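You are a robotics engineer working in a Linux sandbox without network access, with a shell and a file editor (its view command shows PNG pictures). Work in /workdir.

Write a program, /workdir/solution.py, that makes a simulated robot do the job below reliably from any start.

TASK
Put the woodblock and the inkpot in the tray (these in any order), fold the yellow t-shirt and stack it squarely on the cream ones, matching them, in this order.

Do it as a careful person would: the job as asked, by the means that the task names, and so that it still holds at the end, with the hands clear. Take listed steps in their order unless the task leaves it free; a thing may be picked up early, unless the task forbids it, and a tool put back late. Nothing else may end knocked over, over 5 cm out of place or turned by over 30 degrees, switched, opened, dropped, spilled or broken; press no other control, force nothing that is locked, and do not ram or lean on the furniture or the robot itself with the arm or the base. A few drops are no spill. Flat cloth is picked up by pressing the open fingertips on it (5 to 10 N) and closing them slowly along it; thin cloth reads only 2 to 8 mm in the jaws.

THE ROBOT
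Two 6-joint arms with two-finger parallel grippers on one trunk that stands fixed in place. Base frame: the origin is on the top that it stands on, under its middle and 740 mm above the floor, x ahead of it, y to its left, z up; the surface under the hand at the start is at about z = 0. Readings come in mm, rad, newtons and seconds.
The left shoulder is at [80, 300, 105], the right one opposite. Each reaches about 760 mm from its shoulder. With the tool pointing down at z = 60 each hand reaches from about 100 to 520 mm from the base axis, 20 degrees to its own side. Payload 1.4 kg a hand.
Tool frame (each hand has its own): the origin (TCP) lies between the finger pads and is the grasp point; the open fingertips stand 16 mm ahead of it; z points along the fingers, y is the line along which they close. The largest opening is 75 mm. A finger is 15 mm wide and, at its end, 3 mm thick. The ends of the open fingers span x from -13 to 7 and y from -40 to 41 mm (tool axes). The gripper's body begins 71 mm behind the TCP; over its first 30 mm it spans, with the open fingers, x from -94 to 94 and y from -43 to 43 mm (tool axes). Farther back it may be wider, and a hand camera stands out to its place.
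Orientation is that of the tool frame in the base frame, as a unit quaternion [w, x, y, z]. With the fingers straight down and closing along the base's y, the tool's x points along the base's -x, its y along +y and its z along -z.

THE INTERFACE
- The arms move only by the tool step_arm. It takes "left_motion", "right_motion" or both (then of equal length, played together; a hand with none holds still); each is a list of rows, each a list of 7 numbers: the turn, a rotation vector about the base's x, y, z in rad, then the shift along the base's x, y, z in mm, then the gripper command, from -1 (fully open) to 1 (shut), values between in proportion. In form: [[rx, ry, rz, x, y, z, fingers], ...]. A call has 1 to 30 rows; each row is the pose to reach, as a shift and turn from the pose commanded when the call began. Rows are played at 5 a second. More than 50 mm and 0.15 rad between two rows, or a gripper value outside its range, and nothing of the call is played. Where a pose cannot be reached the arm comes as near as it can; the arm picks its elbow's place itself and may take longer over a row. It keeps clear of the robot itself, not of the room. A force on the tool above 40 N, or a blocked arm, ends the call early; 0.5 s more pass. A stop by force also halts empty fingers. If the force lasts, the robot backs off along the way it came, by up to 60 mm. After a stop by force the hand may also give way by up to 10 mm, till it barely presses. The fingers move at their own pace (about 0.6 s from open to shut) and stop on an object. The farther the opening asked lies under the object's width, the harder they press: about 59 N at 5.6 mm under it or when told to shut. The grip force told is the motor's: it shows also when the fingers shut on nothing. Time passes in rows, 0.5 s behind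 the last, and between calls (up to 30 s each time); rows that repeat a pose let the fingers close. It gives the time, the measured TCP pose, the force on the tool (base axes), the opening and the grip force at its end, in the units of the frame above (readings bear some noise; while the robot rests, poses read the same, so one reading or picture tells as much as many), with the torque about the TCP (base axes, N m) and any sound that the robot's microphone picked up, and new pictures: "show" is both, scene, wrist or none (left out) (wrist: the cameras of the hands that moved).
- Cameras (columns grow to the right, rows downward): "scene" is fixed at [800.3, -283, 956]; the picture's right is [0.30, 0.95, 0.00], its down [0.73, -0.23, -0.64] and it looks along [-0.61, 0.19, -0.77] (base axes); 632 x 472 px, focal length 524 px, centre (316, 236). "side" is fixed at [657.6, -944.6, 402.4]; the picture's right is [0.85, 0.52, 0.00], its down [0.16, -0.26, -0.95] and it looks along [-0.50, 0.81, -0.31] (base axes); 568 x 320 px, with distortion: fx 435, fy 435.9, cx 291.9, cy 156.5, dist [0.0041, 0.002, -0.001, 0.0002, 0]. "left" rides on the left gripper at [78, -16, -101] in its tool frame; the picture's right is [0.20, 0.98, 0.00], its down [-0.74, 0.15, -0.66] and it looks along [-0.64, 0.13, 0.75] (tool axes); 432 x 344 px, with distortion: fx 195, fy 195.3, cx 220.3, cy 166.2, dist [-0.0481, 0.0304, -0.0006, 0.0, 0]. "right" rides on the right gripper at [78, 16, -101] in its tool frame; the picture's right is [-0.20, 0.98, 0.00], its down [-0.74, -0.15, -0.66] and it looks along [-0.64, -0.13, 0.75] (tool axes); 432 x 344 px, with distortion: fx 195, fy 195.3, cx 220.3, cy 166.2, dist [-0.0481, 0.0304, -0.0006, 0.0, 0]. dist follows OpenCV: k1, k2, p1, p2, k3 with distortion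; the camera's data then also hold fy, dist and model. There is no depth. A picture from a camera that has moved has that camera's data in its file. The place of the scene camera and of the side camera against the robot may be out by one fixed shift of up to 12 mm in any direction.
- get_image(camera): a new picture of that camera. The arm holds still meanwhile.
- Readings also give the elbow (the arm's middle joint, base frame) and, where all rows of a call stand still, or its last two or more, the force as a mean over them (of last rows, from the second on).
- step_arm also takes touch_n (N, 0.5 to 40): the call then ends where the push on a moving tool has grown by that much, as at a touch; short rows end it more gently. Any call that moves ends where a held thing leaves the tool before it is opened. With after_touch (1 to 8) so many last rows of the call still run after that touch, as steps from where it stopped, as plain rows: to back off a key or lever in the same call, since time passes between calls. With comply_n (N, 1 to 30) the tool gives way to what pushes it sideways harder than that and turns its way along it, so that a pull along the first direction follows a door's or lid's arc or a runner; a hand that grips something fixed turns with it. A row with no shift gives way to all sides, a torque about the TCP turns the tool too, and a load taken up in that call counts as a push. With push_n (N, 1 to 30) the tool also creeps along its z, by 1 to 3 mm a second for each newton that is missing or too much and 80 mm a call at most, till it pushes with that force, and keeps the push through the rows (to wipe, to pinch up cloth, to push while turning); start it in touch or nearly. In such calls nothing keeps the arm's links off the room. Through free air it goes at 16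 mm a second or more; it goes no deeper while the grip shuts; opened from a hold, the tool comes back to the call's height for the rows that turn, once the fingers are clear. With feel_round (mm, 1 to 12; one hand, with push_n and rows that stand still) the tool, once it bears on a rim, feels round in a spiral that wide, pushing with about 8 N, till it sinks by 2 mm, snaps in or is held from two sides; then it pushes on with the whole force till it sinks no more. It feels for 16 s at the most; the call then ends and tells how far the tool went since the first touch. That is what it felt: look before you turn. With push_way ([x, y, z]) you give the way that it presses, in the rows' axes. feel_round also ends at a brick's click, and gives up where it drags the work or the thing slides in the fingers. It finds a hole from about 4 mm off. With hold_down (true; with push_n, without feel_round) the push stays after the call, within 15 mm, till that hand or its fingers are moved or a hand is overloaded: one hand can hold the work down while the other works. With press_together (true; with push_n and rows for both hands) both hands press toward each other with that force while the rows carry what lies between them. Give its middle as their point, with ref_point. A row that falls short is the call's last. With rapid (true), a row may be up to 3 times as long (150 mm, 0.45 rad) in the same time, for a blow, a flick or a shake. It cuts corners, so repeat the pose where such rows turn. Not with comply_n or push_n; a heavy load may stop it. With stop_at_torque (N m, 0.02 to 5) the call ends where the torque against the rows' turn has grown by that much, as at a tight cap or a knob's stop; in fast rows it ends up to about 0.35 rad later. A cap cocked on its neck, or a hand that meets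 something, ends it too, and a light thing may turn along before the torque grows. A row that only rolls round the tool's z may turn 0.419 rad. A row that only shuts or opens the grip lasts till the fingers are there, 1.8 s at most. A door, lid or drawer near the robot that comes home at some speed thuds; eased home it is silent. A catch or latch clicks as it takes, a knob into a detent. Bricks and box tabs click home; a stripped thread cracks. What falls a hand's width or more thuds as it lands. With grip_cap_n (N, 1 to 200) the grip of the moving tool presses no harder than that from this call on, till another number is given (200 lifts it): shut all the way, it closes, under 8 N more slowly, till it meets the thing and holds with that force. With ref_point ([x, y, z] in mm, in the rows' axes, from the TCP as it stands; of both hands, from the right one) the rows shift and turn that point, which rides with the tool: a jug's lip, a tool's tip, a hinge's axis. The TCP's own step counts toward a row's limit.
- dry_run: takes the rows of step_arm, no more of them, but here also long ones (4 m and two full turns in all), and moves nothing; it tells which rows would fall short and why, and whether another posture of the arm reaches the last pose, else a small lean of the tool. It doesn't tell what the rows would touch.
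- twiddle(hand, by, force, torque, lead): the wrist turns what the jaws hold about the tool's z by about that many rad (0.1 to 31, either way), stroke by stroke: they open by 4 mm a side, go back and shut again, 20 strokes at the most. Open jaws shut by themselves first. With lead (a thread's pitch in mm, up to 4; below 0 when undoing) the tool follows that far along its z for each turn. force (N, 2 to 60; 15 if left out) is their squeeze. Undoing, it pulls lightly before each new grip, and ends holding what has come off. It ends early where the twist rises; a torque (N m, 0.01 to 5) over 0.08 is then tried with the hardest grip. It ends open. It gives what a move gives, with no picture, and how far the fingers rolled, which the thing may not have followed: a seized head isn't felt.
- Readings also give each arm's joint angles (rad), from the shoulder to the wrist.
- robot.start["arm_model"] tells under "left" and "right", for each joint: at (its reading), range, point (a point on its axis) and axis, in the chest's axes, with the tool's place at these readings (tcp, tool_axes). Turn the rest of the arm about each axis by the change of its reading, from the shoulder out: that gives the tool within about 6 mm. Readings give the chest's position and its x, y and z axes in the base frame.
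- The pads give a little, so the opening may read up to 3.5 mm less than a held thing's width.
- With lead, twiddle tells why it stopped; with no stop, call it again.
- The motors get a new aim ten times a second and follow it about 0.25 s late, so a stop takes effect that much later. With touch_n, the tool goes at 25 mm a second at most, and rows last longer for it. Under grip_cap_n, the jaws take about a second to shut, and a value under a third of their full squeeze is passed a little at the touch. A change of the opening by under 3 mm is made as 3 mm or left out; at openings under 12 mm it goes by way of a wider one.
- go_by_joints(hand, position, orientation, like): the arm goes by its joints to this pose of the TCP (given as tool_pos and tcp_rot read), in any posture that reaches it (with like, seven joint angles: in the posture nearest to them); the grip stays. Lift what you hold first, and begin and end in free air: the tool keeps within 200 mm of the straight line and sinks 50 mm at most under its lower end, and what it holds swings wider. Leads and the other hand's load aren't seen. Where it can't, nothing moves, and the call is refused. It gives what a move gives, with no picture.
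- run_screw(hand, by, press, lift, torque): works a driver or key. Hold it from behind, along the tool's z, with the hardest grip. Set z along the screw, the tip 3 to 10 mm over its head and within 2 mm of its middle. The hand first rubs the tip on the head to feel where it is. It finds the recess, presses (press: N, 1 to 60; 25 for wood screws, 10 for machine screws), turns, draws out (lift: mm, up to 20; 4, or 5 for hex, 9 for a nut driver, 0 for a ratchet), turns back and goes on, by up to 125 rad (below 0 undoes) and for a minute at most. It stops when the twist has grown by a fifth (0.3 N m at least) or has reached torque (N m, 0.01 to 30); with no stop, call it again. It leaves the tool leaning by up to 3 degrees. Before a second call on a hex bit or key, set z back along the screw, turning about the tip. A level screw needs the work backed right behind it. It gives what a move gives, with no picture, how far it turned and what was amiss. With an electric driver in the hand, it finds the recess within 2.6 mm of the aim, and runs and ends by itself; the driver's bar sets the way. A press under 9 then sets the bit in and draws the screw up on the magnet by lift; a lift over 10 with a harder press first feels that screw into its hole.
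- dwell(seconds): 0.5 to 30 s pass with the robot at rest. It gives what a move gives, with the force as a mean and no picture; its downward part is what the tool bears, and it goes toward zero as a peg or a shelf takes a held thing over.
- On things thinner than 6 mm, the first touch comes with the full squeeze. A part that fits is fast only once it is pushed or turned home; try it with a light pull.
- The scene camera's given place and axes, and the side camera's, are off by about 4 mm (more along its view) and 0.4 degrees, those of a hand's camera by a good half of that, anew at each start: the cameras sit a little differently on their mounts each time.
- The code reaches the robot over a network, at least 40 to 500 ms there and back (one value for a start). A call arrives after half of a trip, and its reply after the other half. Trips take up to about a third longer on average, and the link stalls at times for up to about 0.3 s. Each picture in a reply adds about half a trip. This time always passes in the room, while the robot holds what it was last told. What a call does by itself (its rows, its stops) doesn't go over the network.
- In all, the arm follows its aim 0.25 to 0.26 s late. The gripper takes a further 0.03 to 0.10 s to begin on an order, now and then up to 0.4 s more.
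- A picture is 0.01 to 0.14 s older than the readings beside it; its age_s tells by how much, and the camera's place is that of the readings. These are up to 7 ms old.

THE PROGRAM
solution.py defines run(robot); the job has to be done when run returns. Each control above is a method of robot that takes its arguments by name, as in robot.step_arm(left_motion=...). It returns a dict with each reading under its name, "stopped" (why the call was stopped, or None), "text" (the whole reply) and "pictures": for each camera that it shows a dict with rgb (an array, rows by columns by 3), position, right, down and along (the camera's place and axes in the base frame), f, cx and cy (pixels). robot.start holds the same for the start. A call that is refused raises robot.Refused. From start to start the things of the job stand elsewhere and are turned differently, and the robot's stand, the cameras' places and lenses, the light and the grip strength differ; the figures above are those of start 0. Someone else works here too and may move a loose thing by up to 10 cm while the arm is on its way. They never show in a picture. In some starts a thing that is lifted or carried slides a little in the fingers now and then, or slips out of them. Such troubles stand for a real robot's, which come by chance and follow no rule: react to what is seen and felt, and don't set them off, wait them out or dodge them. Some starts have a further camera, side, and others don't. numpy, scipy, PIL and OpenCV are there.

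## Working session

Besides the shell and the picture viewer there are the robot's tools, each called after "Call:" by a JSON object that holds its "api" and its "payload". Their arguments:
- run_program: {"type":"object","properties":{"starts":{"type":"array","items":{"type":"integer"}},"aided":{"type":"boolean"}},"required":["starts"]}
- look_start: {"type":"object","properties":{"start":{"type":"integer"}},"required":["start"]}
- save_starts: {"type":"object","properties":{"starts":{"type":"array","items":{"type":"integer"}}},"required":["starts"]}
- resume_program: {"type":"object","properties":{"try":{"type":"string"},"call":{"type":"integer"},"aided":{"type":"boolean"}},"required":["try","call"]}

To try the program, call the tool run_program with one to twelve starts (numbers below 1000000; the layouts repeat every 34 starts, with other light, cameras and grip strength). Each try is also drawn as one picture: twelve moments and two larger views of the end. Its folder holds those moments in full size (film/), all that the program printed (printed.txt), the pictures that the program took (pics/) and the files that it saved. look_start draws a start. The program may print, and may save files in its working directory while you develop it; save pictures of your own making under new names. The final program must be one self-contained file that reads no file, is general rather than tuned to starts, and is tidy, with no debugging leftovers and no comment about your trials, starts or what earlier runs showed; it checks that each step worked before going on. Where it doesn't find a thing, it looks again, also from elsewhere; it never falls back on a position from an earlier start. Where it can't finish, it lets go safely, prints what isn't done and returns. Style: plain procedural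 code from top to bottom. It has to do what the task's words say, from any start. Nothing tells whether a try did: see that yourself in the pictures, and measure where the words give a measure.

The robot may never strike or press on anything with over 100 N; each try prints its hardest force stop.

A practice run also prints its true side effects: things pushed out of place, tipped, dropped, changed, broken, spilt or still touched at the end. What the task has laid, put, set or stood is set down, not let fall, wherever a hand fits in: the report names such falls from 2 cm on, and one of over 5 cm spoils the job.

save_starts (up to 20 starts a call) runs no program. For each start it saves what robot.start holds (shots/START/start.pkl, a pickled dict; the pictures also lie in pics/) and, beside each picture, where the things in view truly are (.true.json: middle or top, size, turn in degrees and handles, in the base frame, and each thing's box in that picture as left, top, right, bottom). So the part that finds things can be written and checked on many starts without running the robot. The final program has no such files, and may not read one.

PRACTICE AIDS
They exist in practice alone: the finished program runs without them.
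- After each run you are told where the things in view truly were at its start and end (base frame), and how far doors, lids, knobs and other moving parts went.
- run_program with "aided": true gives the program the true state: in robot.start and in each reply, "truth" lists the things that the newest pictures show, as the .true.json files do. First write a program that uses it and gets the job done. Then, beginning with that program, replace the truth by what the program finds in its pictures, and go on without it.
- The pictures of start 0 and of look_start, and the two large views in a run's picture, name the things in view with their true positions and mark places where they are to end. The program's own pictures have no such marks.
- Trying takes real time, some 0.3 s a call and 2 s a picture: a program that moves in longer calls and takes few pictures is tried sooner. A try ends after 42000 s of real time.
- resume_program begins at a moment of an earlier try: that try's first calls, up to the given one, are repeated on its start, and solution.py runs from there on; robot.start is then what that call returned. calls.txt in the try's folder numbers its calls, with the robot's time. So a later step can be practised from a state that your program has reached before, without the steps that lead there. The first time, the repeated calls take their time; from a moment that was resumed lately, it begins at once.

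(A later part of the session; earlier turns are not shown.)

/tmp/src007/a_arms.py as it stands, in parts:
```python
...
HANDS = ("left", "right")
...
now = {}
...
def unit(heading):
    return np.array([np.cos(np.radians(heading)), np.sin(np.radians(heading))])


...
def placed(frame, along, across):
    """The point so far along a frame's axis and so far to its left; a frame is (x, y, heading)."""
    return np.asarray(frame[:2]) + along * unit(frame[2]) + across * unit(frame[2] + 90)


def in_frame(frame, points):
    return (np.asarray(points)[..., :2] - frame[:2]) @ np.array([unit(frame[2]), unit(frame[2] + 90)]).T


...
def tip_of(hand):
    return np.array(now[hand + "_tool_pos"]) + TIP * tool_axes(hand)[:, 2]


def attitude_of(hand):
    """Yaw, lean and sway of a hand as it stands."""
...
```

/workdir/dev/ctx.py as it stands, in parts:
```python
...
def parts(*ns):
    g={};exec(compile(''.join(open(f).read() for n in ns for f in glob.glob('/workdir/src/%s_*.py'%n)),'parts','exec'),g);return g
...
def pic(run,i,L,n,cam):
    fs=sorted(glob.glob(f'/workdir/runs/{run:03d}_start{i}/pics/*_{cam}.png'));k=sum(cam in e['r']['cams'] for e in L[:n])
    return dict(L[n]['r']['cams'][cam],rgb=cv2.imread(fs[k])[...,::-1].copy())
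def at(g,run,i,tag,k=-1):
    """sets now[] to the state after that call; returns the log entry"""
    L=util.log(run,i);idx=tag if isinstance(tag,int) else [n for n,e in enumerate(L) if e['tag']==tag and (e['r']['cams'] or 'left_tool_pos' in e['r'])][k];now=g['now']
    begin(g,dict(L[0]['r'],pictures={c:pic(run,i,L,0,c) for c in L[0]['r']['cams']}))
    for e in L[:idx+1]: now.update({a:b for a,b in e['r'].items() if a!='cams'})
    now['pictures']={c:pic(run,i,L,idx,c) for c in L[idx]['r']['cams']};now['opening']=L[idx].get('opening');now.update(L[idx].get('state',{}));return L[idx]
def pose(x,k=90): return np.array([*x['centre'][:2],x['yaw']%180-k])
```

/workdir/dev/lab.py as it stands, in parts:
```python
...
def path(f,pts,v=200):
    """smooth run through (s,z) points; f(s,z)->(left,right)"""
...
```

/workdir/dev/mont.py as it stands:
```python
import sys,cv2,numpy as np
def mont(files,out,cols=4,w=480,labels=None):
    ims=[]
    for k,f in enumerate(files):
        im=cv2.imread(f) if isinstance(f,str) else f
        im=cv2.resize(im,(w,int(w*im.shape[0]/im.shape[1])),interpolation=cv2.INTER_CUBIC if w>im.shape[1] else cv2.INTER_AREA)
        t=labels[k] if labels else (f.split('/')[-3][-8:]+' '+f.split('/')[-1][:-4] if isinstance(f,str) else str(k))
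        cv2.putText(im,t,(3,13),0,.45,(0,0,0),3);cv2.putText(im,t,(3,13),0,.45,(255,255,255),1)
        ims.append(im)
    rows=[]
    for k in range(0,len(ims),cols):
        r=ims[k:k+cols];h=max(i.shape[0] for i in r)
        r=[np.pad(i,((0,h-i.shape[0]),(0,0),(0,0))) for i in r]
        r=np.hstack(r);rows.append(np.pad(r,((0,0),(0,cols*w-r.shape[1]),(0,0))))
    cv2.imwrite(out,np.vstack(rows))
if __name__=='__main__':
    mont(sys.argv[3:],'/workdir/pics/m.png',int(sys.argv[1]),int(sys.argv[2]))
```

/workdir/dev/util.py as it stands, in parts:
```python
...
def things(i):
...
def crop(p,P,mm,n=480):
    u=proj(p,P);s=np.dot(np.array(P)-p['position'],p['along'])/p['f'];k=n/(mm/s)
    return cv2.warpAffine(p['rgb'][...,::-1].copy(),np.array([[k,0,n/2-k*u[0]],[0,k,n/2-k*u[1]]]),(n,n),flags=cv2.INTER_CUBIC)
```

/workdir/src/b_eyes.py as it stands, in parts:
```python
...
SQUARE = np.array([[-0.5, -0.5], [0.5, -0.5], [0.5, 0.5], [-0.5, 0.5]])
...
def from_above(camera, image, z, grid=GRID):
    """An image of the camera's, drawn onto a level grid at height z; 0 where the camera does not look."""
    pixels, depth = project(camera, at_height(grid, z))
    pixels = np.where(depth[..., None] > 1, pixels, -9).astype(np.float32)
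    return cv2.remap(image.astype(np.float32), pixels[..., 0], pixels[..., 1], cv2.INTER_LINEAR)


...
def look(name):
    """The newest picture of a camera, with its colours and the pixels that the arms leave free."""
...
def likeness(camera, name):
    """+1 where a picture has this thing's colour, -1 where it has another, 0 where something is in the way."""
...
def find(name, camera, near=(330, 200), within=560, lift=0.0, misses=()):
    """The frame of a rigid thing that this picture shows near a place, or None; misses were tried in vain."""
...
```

View /workdir/pics/m.png

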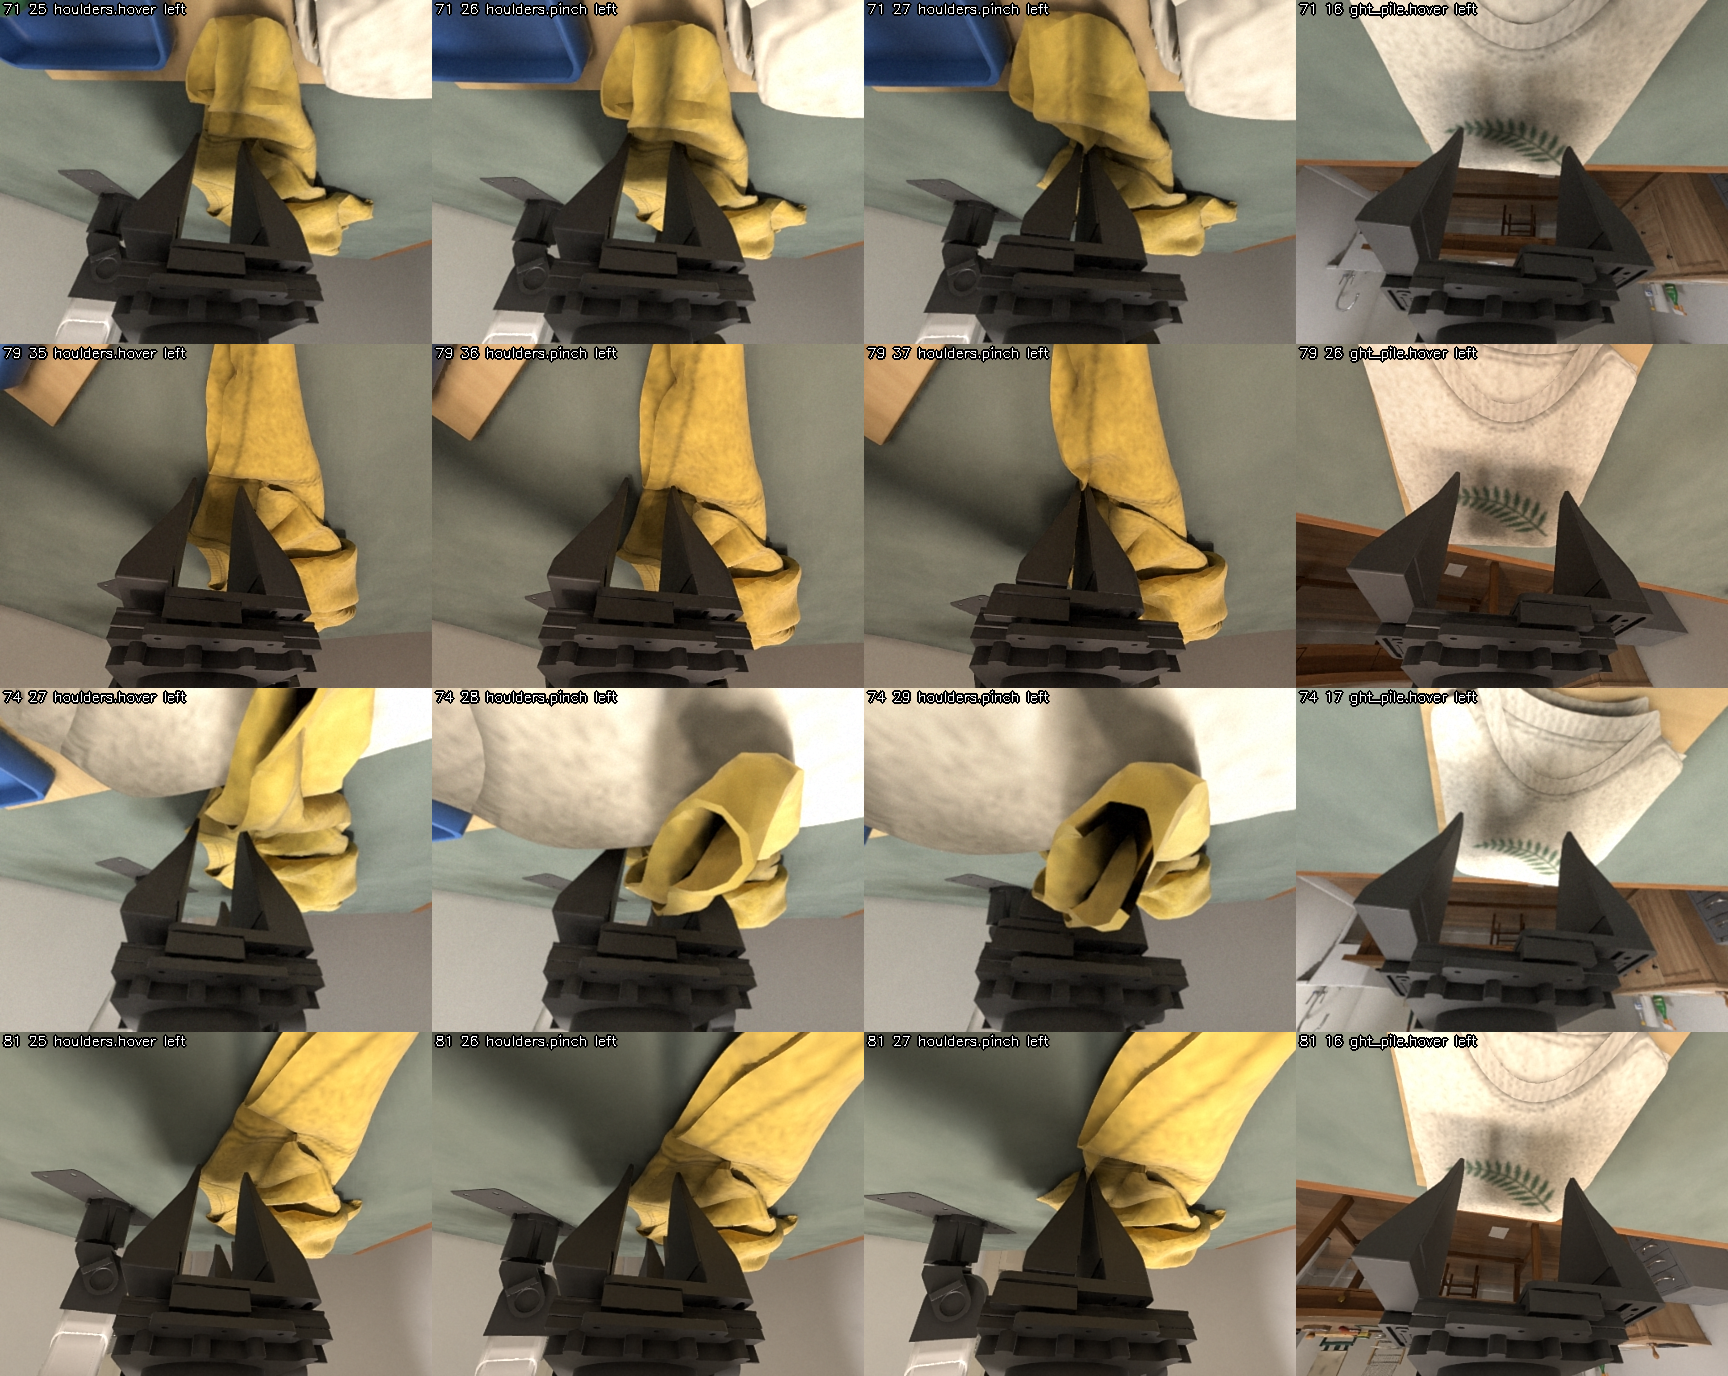

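```bash
cd /workdir; cat > /tmp/q3.py <<'E'
import sys;sys.path.insert(0,'/workdir/dev')
from ctx import *
np.set_printoptions(precision=2,suppress=True,linewidth=200,legacy='1.25')
g=parts('a','b');globals().update({k:v for k,v in g.items() if k[0]!='_'});ims=[];labs=[]
for i in (68,71,77,74,81,87,90,94,92,73,79,85):
    L=util.log(8,i);p=pose(util.things(i)['cream1'])
    idx=[n for n,e in enumerate(L) if e['tag']=='sight_pile.hover']
    for n,h in zip(idx,HANDS):
        at(g,8,i,n);c=look(h);st=np.arange(-170,170,1.25);G=p[:2]+np.stack(np.meshgrid(st,st,indexing='ij'),-1)
        im=from_above(c,c['rgb'][...,::-1],48,G).astype(np.uint8);s=from_above(c,likeness(c,'pile'),48,G)
        box=np.array([placed(p,*q) for q in SQUARE*[229,189]]);cv2.polylines(im,[((box-p[:2]+170)/1.25)[:,::-1].astype(np.int32)],1,(0,0,255),1)
        t=((tip_of(h)[:2]-p[:2]+170)/1.25)[::-1].astype(int);cv2.circle(im,tuple(t),3,(0,255,0),-1)
        im[(s>0)&(cv2.erode((s>0).astype(np.uint8),np.ones((3,3)))==0)]=(255,0,0);ims.append(im);labs.append('%d %s'%(i,h))
        m=(abs(in_frame(p,G))<[90,70]).all(-1)&(from_above(c,c['free'],48,G)>.99)
        if h=='left': print(i,*[np.percentile(from_above(c,c[k],48,G)[m],[10,50,90]) for k in('warm','golden','bright')],[x for x in L[n].get('notes',[]) if x[0]=='pile'])
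mont(ims,'/workdir/pics/m.png',6,272,labs)
E
python3 /tmp/q3.py
```

```text
68 [0.03 0.09 0.12] [-0.02  0.01  0.08] [-0.56  0.06  0.38] [('pile', [])]
71 [0.04 0.1  0.12] [-0.02  0.02  0.07] [-0.53  0.07  0.31] [('pile', [])]
77 [0.03 0.09 0.11] [-0.03  0.    0.07] [-0.22  0.23  0.5 ] [('pile', [0.39])]
74 [0.03 0.1  0.12] [-0.1   0.02  0.05] [-0.24  0.17  0.47] [('pile', [0.31])]
81 [-0.01  0.08  0.11] [-0.03 -0.    0.07] [-0.12  0.36  0.6 ] [('pile', [0.45])]
87 [0.06 0.1  0.12] [0.   0.02 0.07] [-0.43  0.2   0.39] [('pile', [])]
90 [0.06 0.1  0.13] [-0.02  0.02  0.06] [-0.27  0.24  0.58] [('pile', [0.35])]
94 [0.06 0.11 0.13] [-0.    0.03  0.06] [-0.3   0.19  0.6 ] [('pile', [0.37])]
92 [0.04 0.09 0.11] [-0.03 -0.01  0.05] [-0.38  0.24  0.56] [('pile', [0.26])]
73 [0.05 0.09 0.12] [-0.02 -0.    0.06] [-0.3   0.25  0.54] [('pile', [0.39])]
79 [0.05 0.09 0.11] [-0.01  0.01  0.07] [-0.49  0.18  0.43] [('pile', [0.19])]
85 [0.06 0.11 0.13] [-0.    0.02  0.06] [-0.23  0.3   0.63] [('pile', [0.42])]
```

View /workdir/pics/m.png

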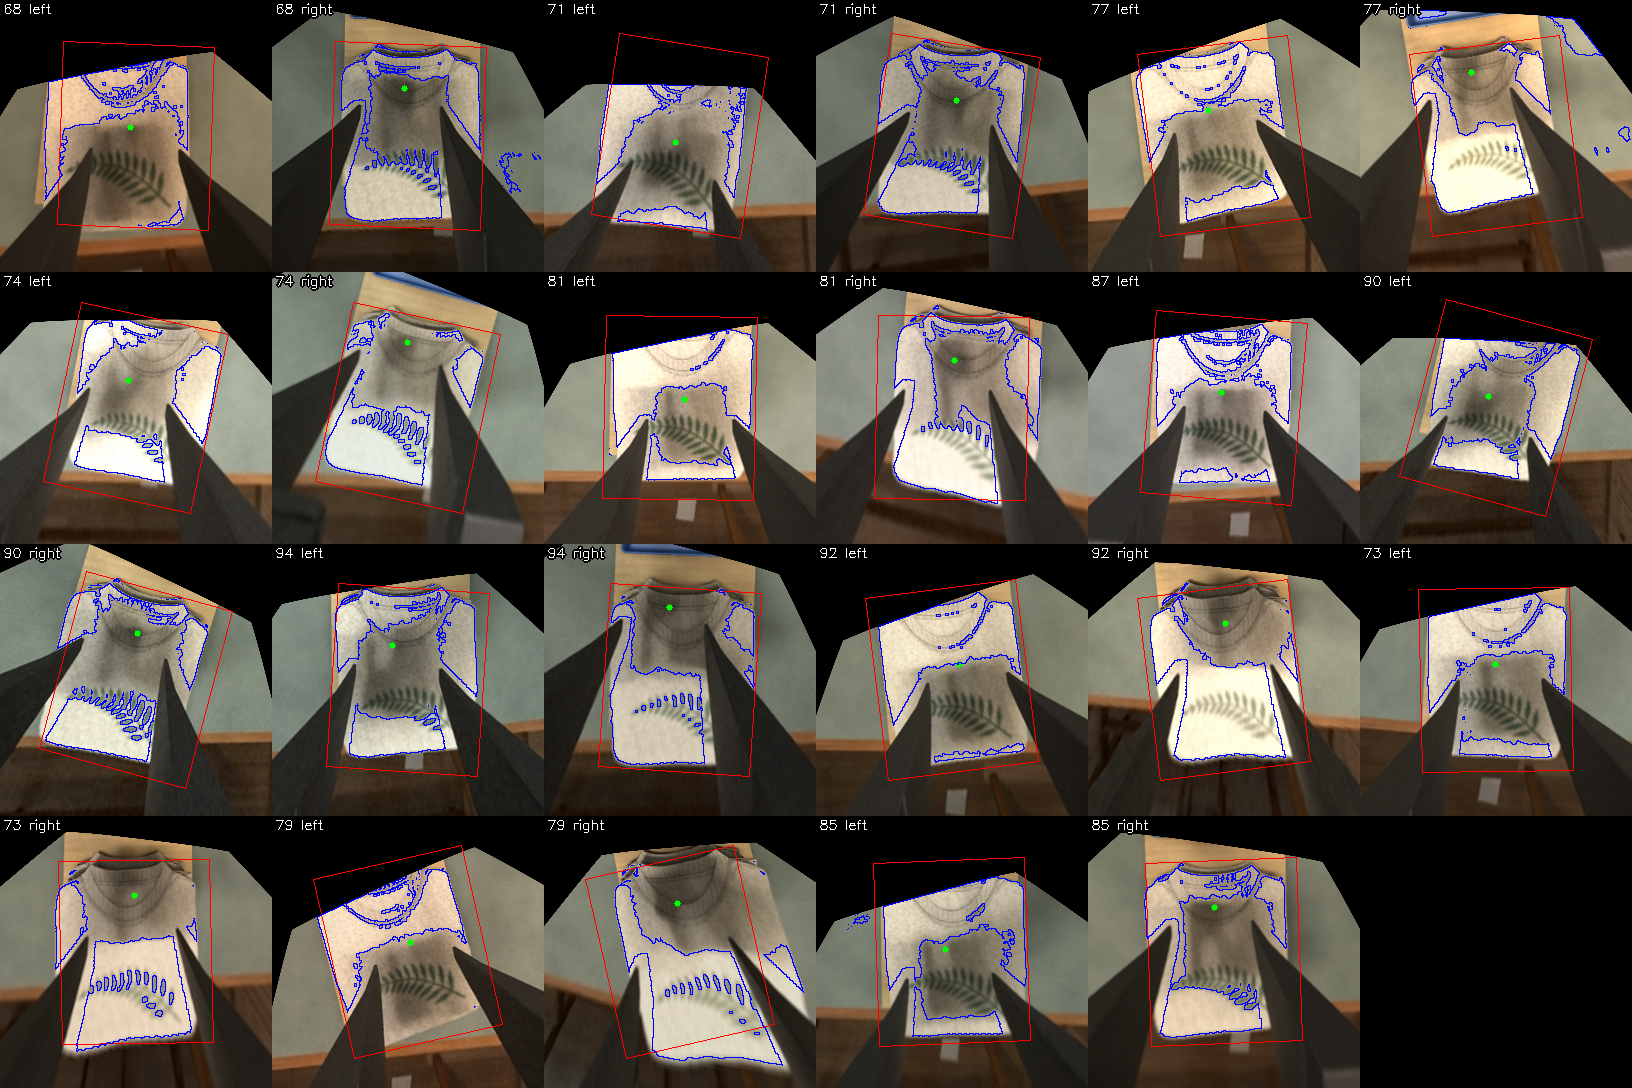

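```bash
cd /workdir; cat > /tmp/q4.py <<'E'
import sys;sys.path.insert(0,'/workdir/dev')
from ctx import *
np.set_printoptions(precision=2,suppress=True,linewidth=200,legacy='1.25')
g=parts('a','b');globals().update({k:v for k,v in g.items() if k[0]!='_'});ims=[];labs=[]
for i in (68,77,74,81,90,94,92,73,79,85):
    L=util.log(8,i);p=pose(util.things(i)['cream1'])
    idx=[n for n,e in enumerate(L) if e['tag']=='take_side.hover']
    for n,h in zip(idx,HANDS):
        at(g,8,i,n);c=look(h);st=np.arange(-200,200,1.1);y=[util.yel(x) for x in L[:n+1] if util.yel(x)][-1];c0=np.array(y['centre'][:2]);G=c0+np.stack(np.meshgrid(st,st,indexing='ij'),-1)
        im=from_above(c,c['rgb'][...,::-1],58,G).astype(np.uint8);P=lambda q:tuple(((np.array(q[:2])-c0+200)/1.1)[::-1].astype(int))
        cv2.polylines(im,[np.array([P(placed(p,*q)) for q in SQUARE*[229,189]])],1,(0,0,255),1)
        cv2.circle(im,P(tip_of(h)),3,(0,255,0),-1);cv2.circle(im,P(y['neck']),3,(255,0,0),-1)
        for q in y['corners']: cv2.circle(im,P(q),3,(255,0,255),-1)
        ims.append(im);labs.append('%d %s %s'%(i,h,np.round(attitude_of(h))))
mont(ims,'/workdir/pics/m.png',5,364,labs)
E
python3 /tmp/q4.py
```

```text
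(no output)
```

View /workdir/pics/m.png

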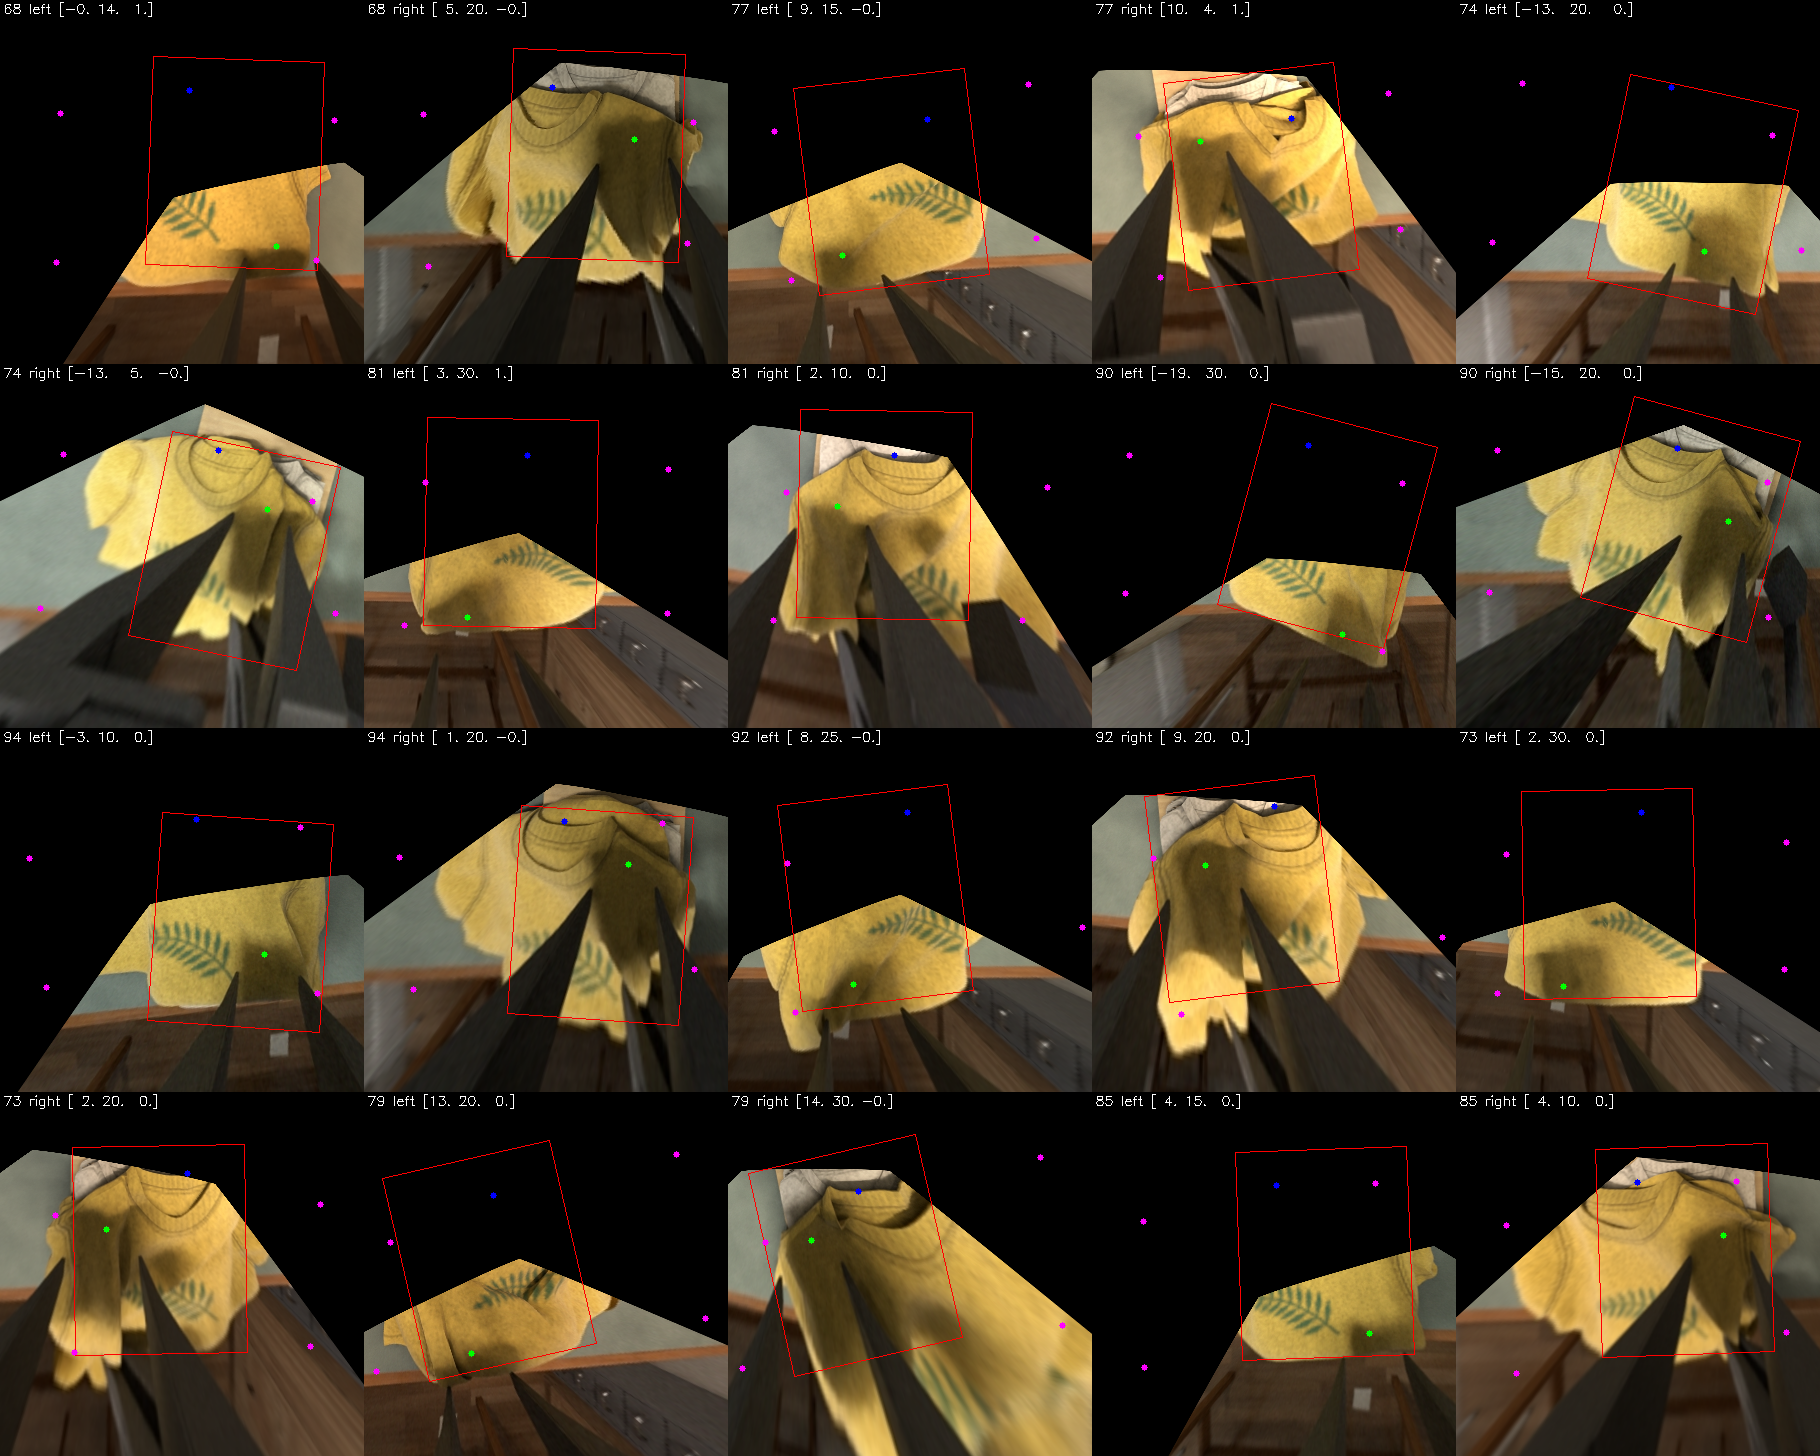

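```bash
cd /workdir; cat > /tmp/q5.py <<'E'
import sys;sys.path.insert(0,'/workdir/dev')
from ctx import *
np.set_printoptions(precision=0,suppress=True,linewidth=220,legacy='1.25')
g=parts('a','b');globals().update({k:v for k,v in g.items() if k[0]!='_'})
for run,i in [(8,i) for i in (68,71,77,74,81,87,90,94,92,73,79,85)]+[(7,i) for i in (34,43,45,47,56,60,58,39,35,42)]:
    L=util.log(run,i);T=util.things(i);o=[]
    n=[n for n,e in enumerate(L) if e['tag']=='survey.clear_view'][0];at(g,run,i,n);now['scene shift']=np.zeros(3);c=look('scene')
    for nm,k in(('pile','cream1'),('tray','tray'),('inkpot',)*2,('woodblock',)*2):
        f=find(nm,c,np.array(T[k]['centre']),80);o.append(nm[0]+str(None if f is None else f[:2]-T[k]['centre'][:2]))
    o.append('| grasp')
    for n,e in enumerate(L):
        if e['tag']=='stow.pick_up' and 'grip_cap_n' in e['args'] or e['tag']=='stow.set_down' and L[n+1]['tag']=='stow.let_go' and e['r']['left_grip_width']>20:
            now.update(e['r']);t=tip_of('left');X=[x for x in e['r'].get('truth') or [] if x['name'][:3] in('ink','woo')]
            if not X: continue
            x=min(X,key=lambda x:np.linalg.norm(t-x['centre']));d=t[:2]-x['centre'][:2];yaw=attitude_of('left')[0]
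            o.append('%s%s%s c%.0f'%(e['tag'][5],x['name'][0],d,d@unit(yaw+90)))
    print(i,*o)
E
python3 /tmp/q5.py
```

```text
68 p[11. -6.] t[ 8. -7.] i[ 7. -7.] w[ 6. -7.] | grasp pi[ 5. -1.] c-1 si[-10. -26.] c-26 pw[1. 6.] c-1 sw[ -8. -24.] c-25
71 p[26. -8.] t[19. -7.] i[18. -3.] w[17. -4.] | grasp pi[ 0. -2.] c-2 si[ -4. -11.] c-12 pw[1. 1.] c-1 sw[-0. -9.] c-9
77 p[ -9. -18.] tNone i[ -7. -12.] w[ -8. -13.] | grasp pi[ 2. -4.] c-3 si[-5. -7.] c-7 pw[ 1. -1.] c-2 sw[-8. -8.] c-7
74 p[-11. -13.] tNone i[ -6. -10.] w[ -9. -13.] | grasp pi[-6.  5.] c2 si[-1. 10.] c9 pw[0. 8.] c0 sw[-1.  9.] c9
81 p[12.  4.] t[3. 6.] i[0. 6.] w[-0.  6.] | grasp pi[-3. -1.] c-1 si[8. 4.] c4 pw[-2. -8.] c-1 sw[-7.  3.] c3
87 p[ 2. -2.] t[-8.  4.] i[-7.  6.] w[-7.  4.] | grasp pi[ 0. -1.] c-1 si[-2. -1.] c-1 pw[ 2. -1.] c-2 sw[-1. -1.] c-1
90 p[ 11. -13.] t[  8. -13.] i[ 8. -7.] w[ 8. -8.] | grasp pi[-1.  1.] c1 si[2. 7.] c7 pw[-2.  1.] c-2 sw[-0.  4.] c4
94 p[-22. -19.] t[-7. 22.] i[-18. -26.] w[-20. -22.] | grasp pi[-3. -1.] c-1 pi[-3. -1.] c-2 si[-4. -2.] c-2 pw[ 3. -1.] c-3 sw[-5. -1.] c-1
92 p[-1. 10.] t[0. 4.] i[-1.  3.] w[-1.  5.] | grasp pi[1. 1.] c1 si[ 1. -4.] c-4 pw[ 0. -0.] c0 sw[ 1. -3.] c-3
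73 p[ 5. -1.] t[4. 5.] i[5. 7.] w[6. 5.] | grasp pi[-5.  1.] c1 si[-5.  1.] c-1 pw[0. 3.] c1 sw[-3.  0.] c-1
79 p[6. 9.] t[6. 9.] i[3. 1.] w[3. 1.] | grasp pi[4. 3.] c2 si[-3. -9.] c-8 pw[2. 4.] c-2 sw[-2.  3.] c3 pw[7. 4.] c2 sw[ -0. -10.] c-10
85 p[15. -8.] t[ 8. -5.] i[ 7. -5.] w[ 5. -5.] | grasp pi[3. 1.] c1 si[7. 4.] c4 pw[1. 4.] c1 sw[6. 4.] c3
34 pNone t[-11.  -3.] i[-7. -3.] w[-7. -3.] | grasp pi[ 2. -1.] c-1 si[-14. -25.] c-25 pw[2. 3.] c-2 pw[2. 1.] c-1 sw[ -7. -23.] c-23
43 p[-12. -22.] tNone i[-10. -19.] w[-10. -18.] | grasp pi[-4. -3.] c-4 si[-11.  -9.] c-8 pw[-0. -3.] c-0 pw[-1. -4.] c-1 sw[-11. -10.] c-8
45 p[ 7. -7.] t[-1. -9.] i[ 0. -9.] w[ 2. -8.] | grasp pi[0. 1.] c1 si[ -7. -10.] c-8 pw[3. 4.] c-3 sw[ -6. -10.] c-8
47 p[-2. -6.] t[ 1. -2.] i[2. 2.] w[2. 2.] | grasp pi[ 0. -1.] c-1 si[2. 5.] c5 pw[-0. -2.] c-0 sw[-1.  2.] c2
56 p[ 7. -1.] t[ 4. -0.] i[14.  5.] w[14.  4.] | grasp pi[-4.  1.] c1 si[-2.  7.] c6 pw[-1.  2.] c-1 sw[0. 4.] c4
60 p[-3.  2.] t[-0.  0.] i[1. 6.] w[1. 7.] | grasp pi[-0. -0.] c-0 si[-5. -2.] c-2 pw[-5.  4.] c-5 sw[-4. -2.] c-2
58 p[-16. -12.] t[-12. -12.] i[-15. -10.] w[-16. -11.] | grasp pi[1. 1.] c1 si[ 3. -3.] c-4 pw[ 2. -1.] c1 sw[ 4. -3.] c-3
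39 p[16. -9.] t[14. -6.] i[11. -6.] w[10. -5.] | grasp pi[0. 0.] c0 si[2. 0.] c0 pw[ 2. -1.] c2 sw[0. 1.] c1
35 p[ 9. -9.] t[ 8. -5.] i[ 8. -3.] w[ 6. -2.] | grasp pi[0. 4.] c3 si[ 1. -2.] c-1 pw[-0.  3.] c1 sw[1. 0.] c1
42 p[ 7. -4.] t[ 4. -8.] i[ 2. -6.] w[ 3. -6.] | grasp pi[1. 2.] c1 si[ 0. -2.] c-2 pw[2. 5.] c3 pw[0. 1.] c0 sw[-2. -0.] c-0
```

```bash
cd /workdir; cat > dev/fin.py <<'E'
"""fin.py run ids: final packet from the wrist (rectified), scene (rectified), side"""
import sys;sys.path.insert(0,'/workdir/dev')
from ctx import *
g=parts('a','b');globals().update({k:v for k,v in g.items() if k[0]!='_'});run=int(sys.argv[1]);ims=[];labs=[]
for i in map(int,sys.argv[2:]):
    L=util.log(run,i);cr=[x for e in L for x in e['r'].get('truth') or [] if x['name'].startswith('folded') and x['centre'][2]>30][-1];p=pose(cr)
    A=[n for n,e in enumerate(L) if e['tag'].startswith('after')];S=[n for n in A if 'side' in L[n]['r']['cams']];W=[n for n in A if 'left' in L[n]['r']['cams']][:2]
    sc=[n for n,e in enumerate(L) if 'scene' in e['r']['cams']];n0=[n for n in sc if n<A[0]][-1]
    for n,cam in [(n,'left') for n in W]+[(n0,'scene'),(S[0],'side'),(sc[-1],'scene'),(S[-1],'side')]:
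        c=pic(run,i,L,n,cam);y=[util.yel(x) for x in L[:n+1] if util.yel(x)][-1]
        if cam=='side': ims.append(util.crop(c,np.array([*p[:2],50]),330,320))
        elif cam=='scene': ims.append(util.crop(c,np.array([*p[:2],50]),360,320))
        else:
            st=np.arange(-160,160.);G=np.stack(np.meshgrid(st,st,indexing='ij'),-1);G=p[:2]+G[...,:1]*unit(p[2])+G[...,1:]*unit(p[2]+90)
            im=from_above(c,c['rgb'][...,::-1],68,G).astype(np.uint8);cv2.rectangle(im,(160-94,160-114),(160+94,160+114),(0,0,255),1)
            for q in y['corners']: cv2.circle(im,tuple((in_frame(p,q)[::-1]+160).astype(int)),3,(255,0,255),-1)
            ims.append(im)
        labs.append('%d %s top %d'%(i,cam,y['top_z']-48))
mont(ims,'/workdir/pics/m.png',6,320,labs)
E
python3 dev/fin.py 8 68 77 74 90 73 85
```

```text
(no output)
```

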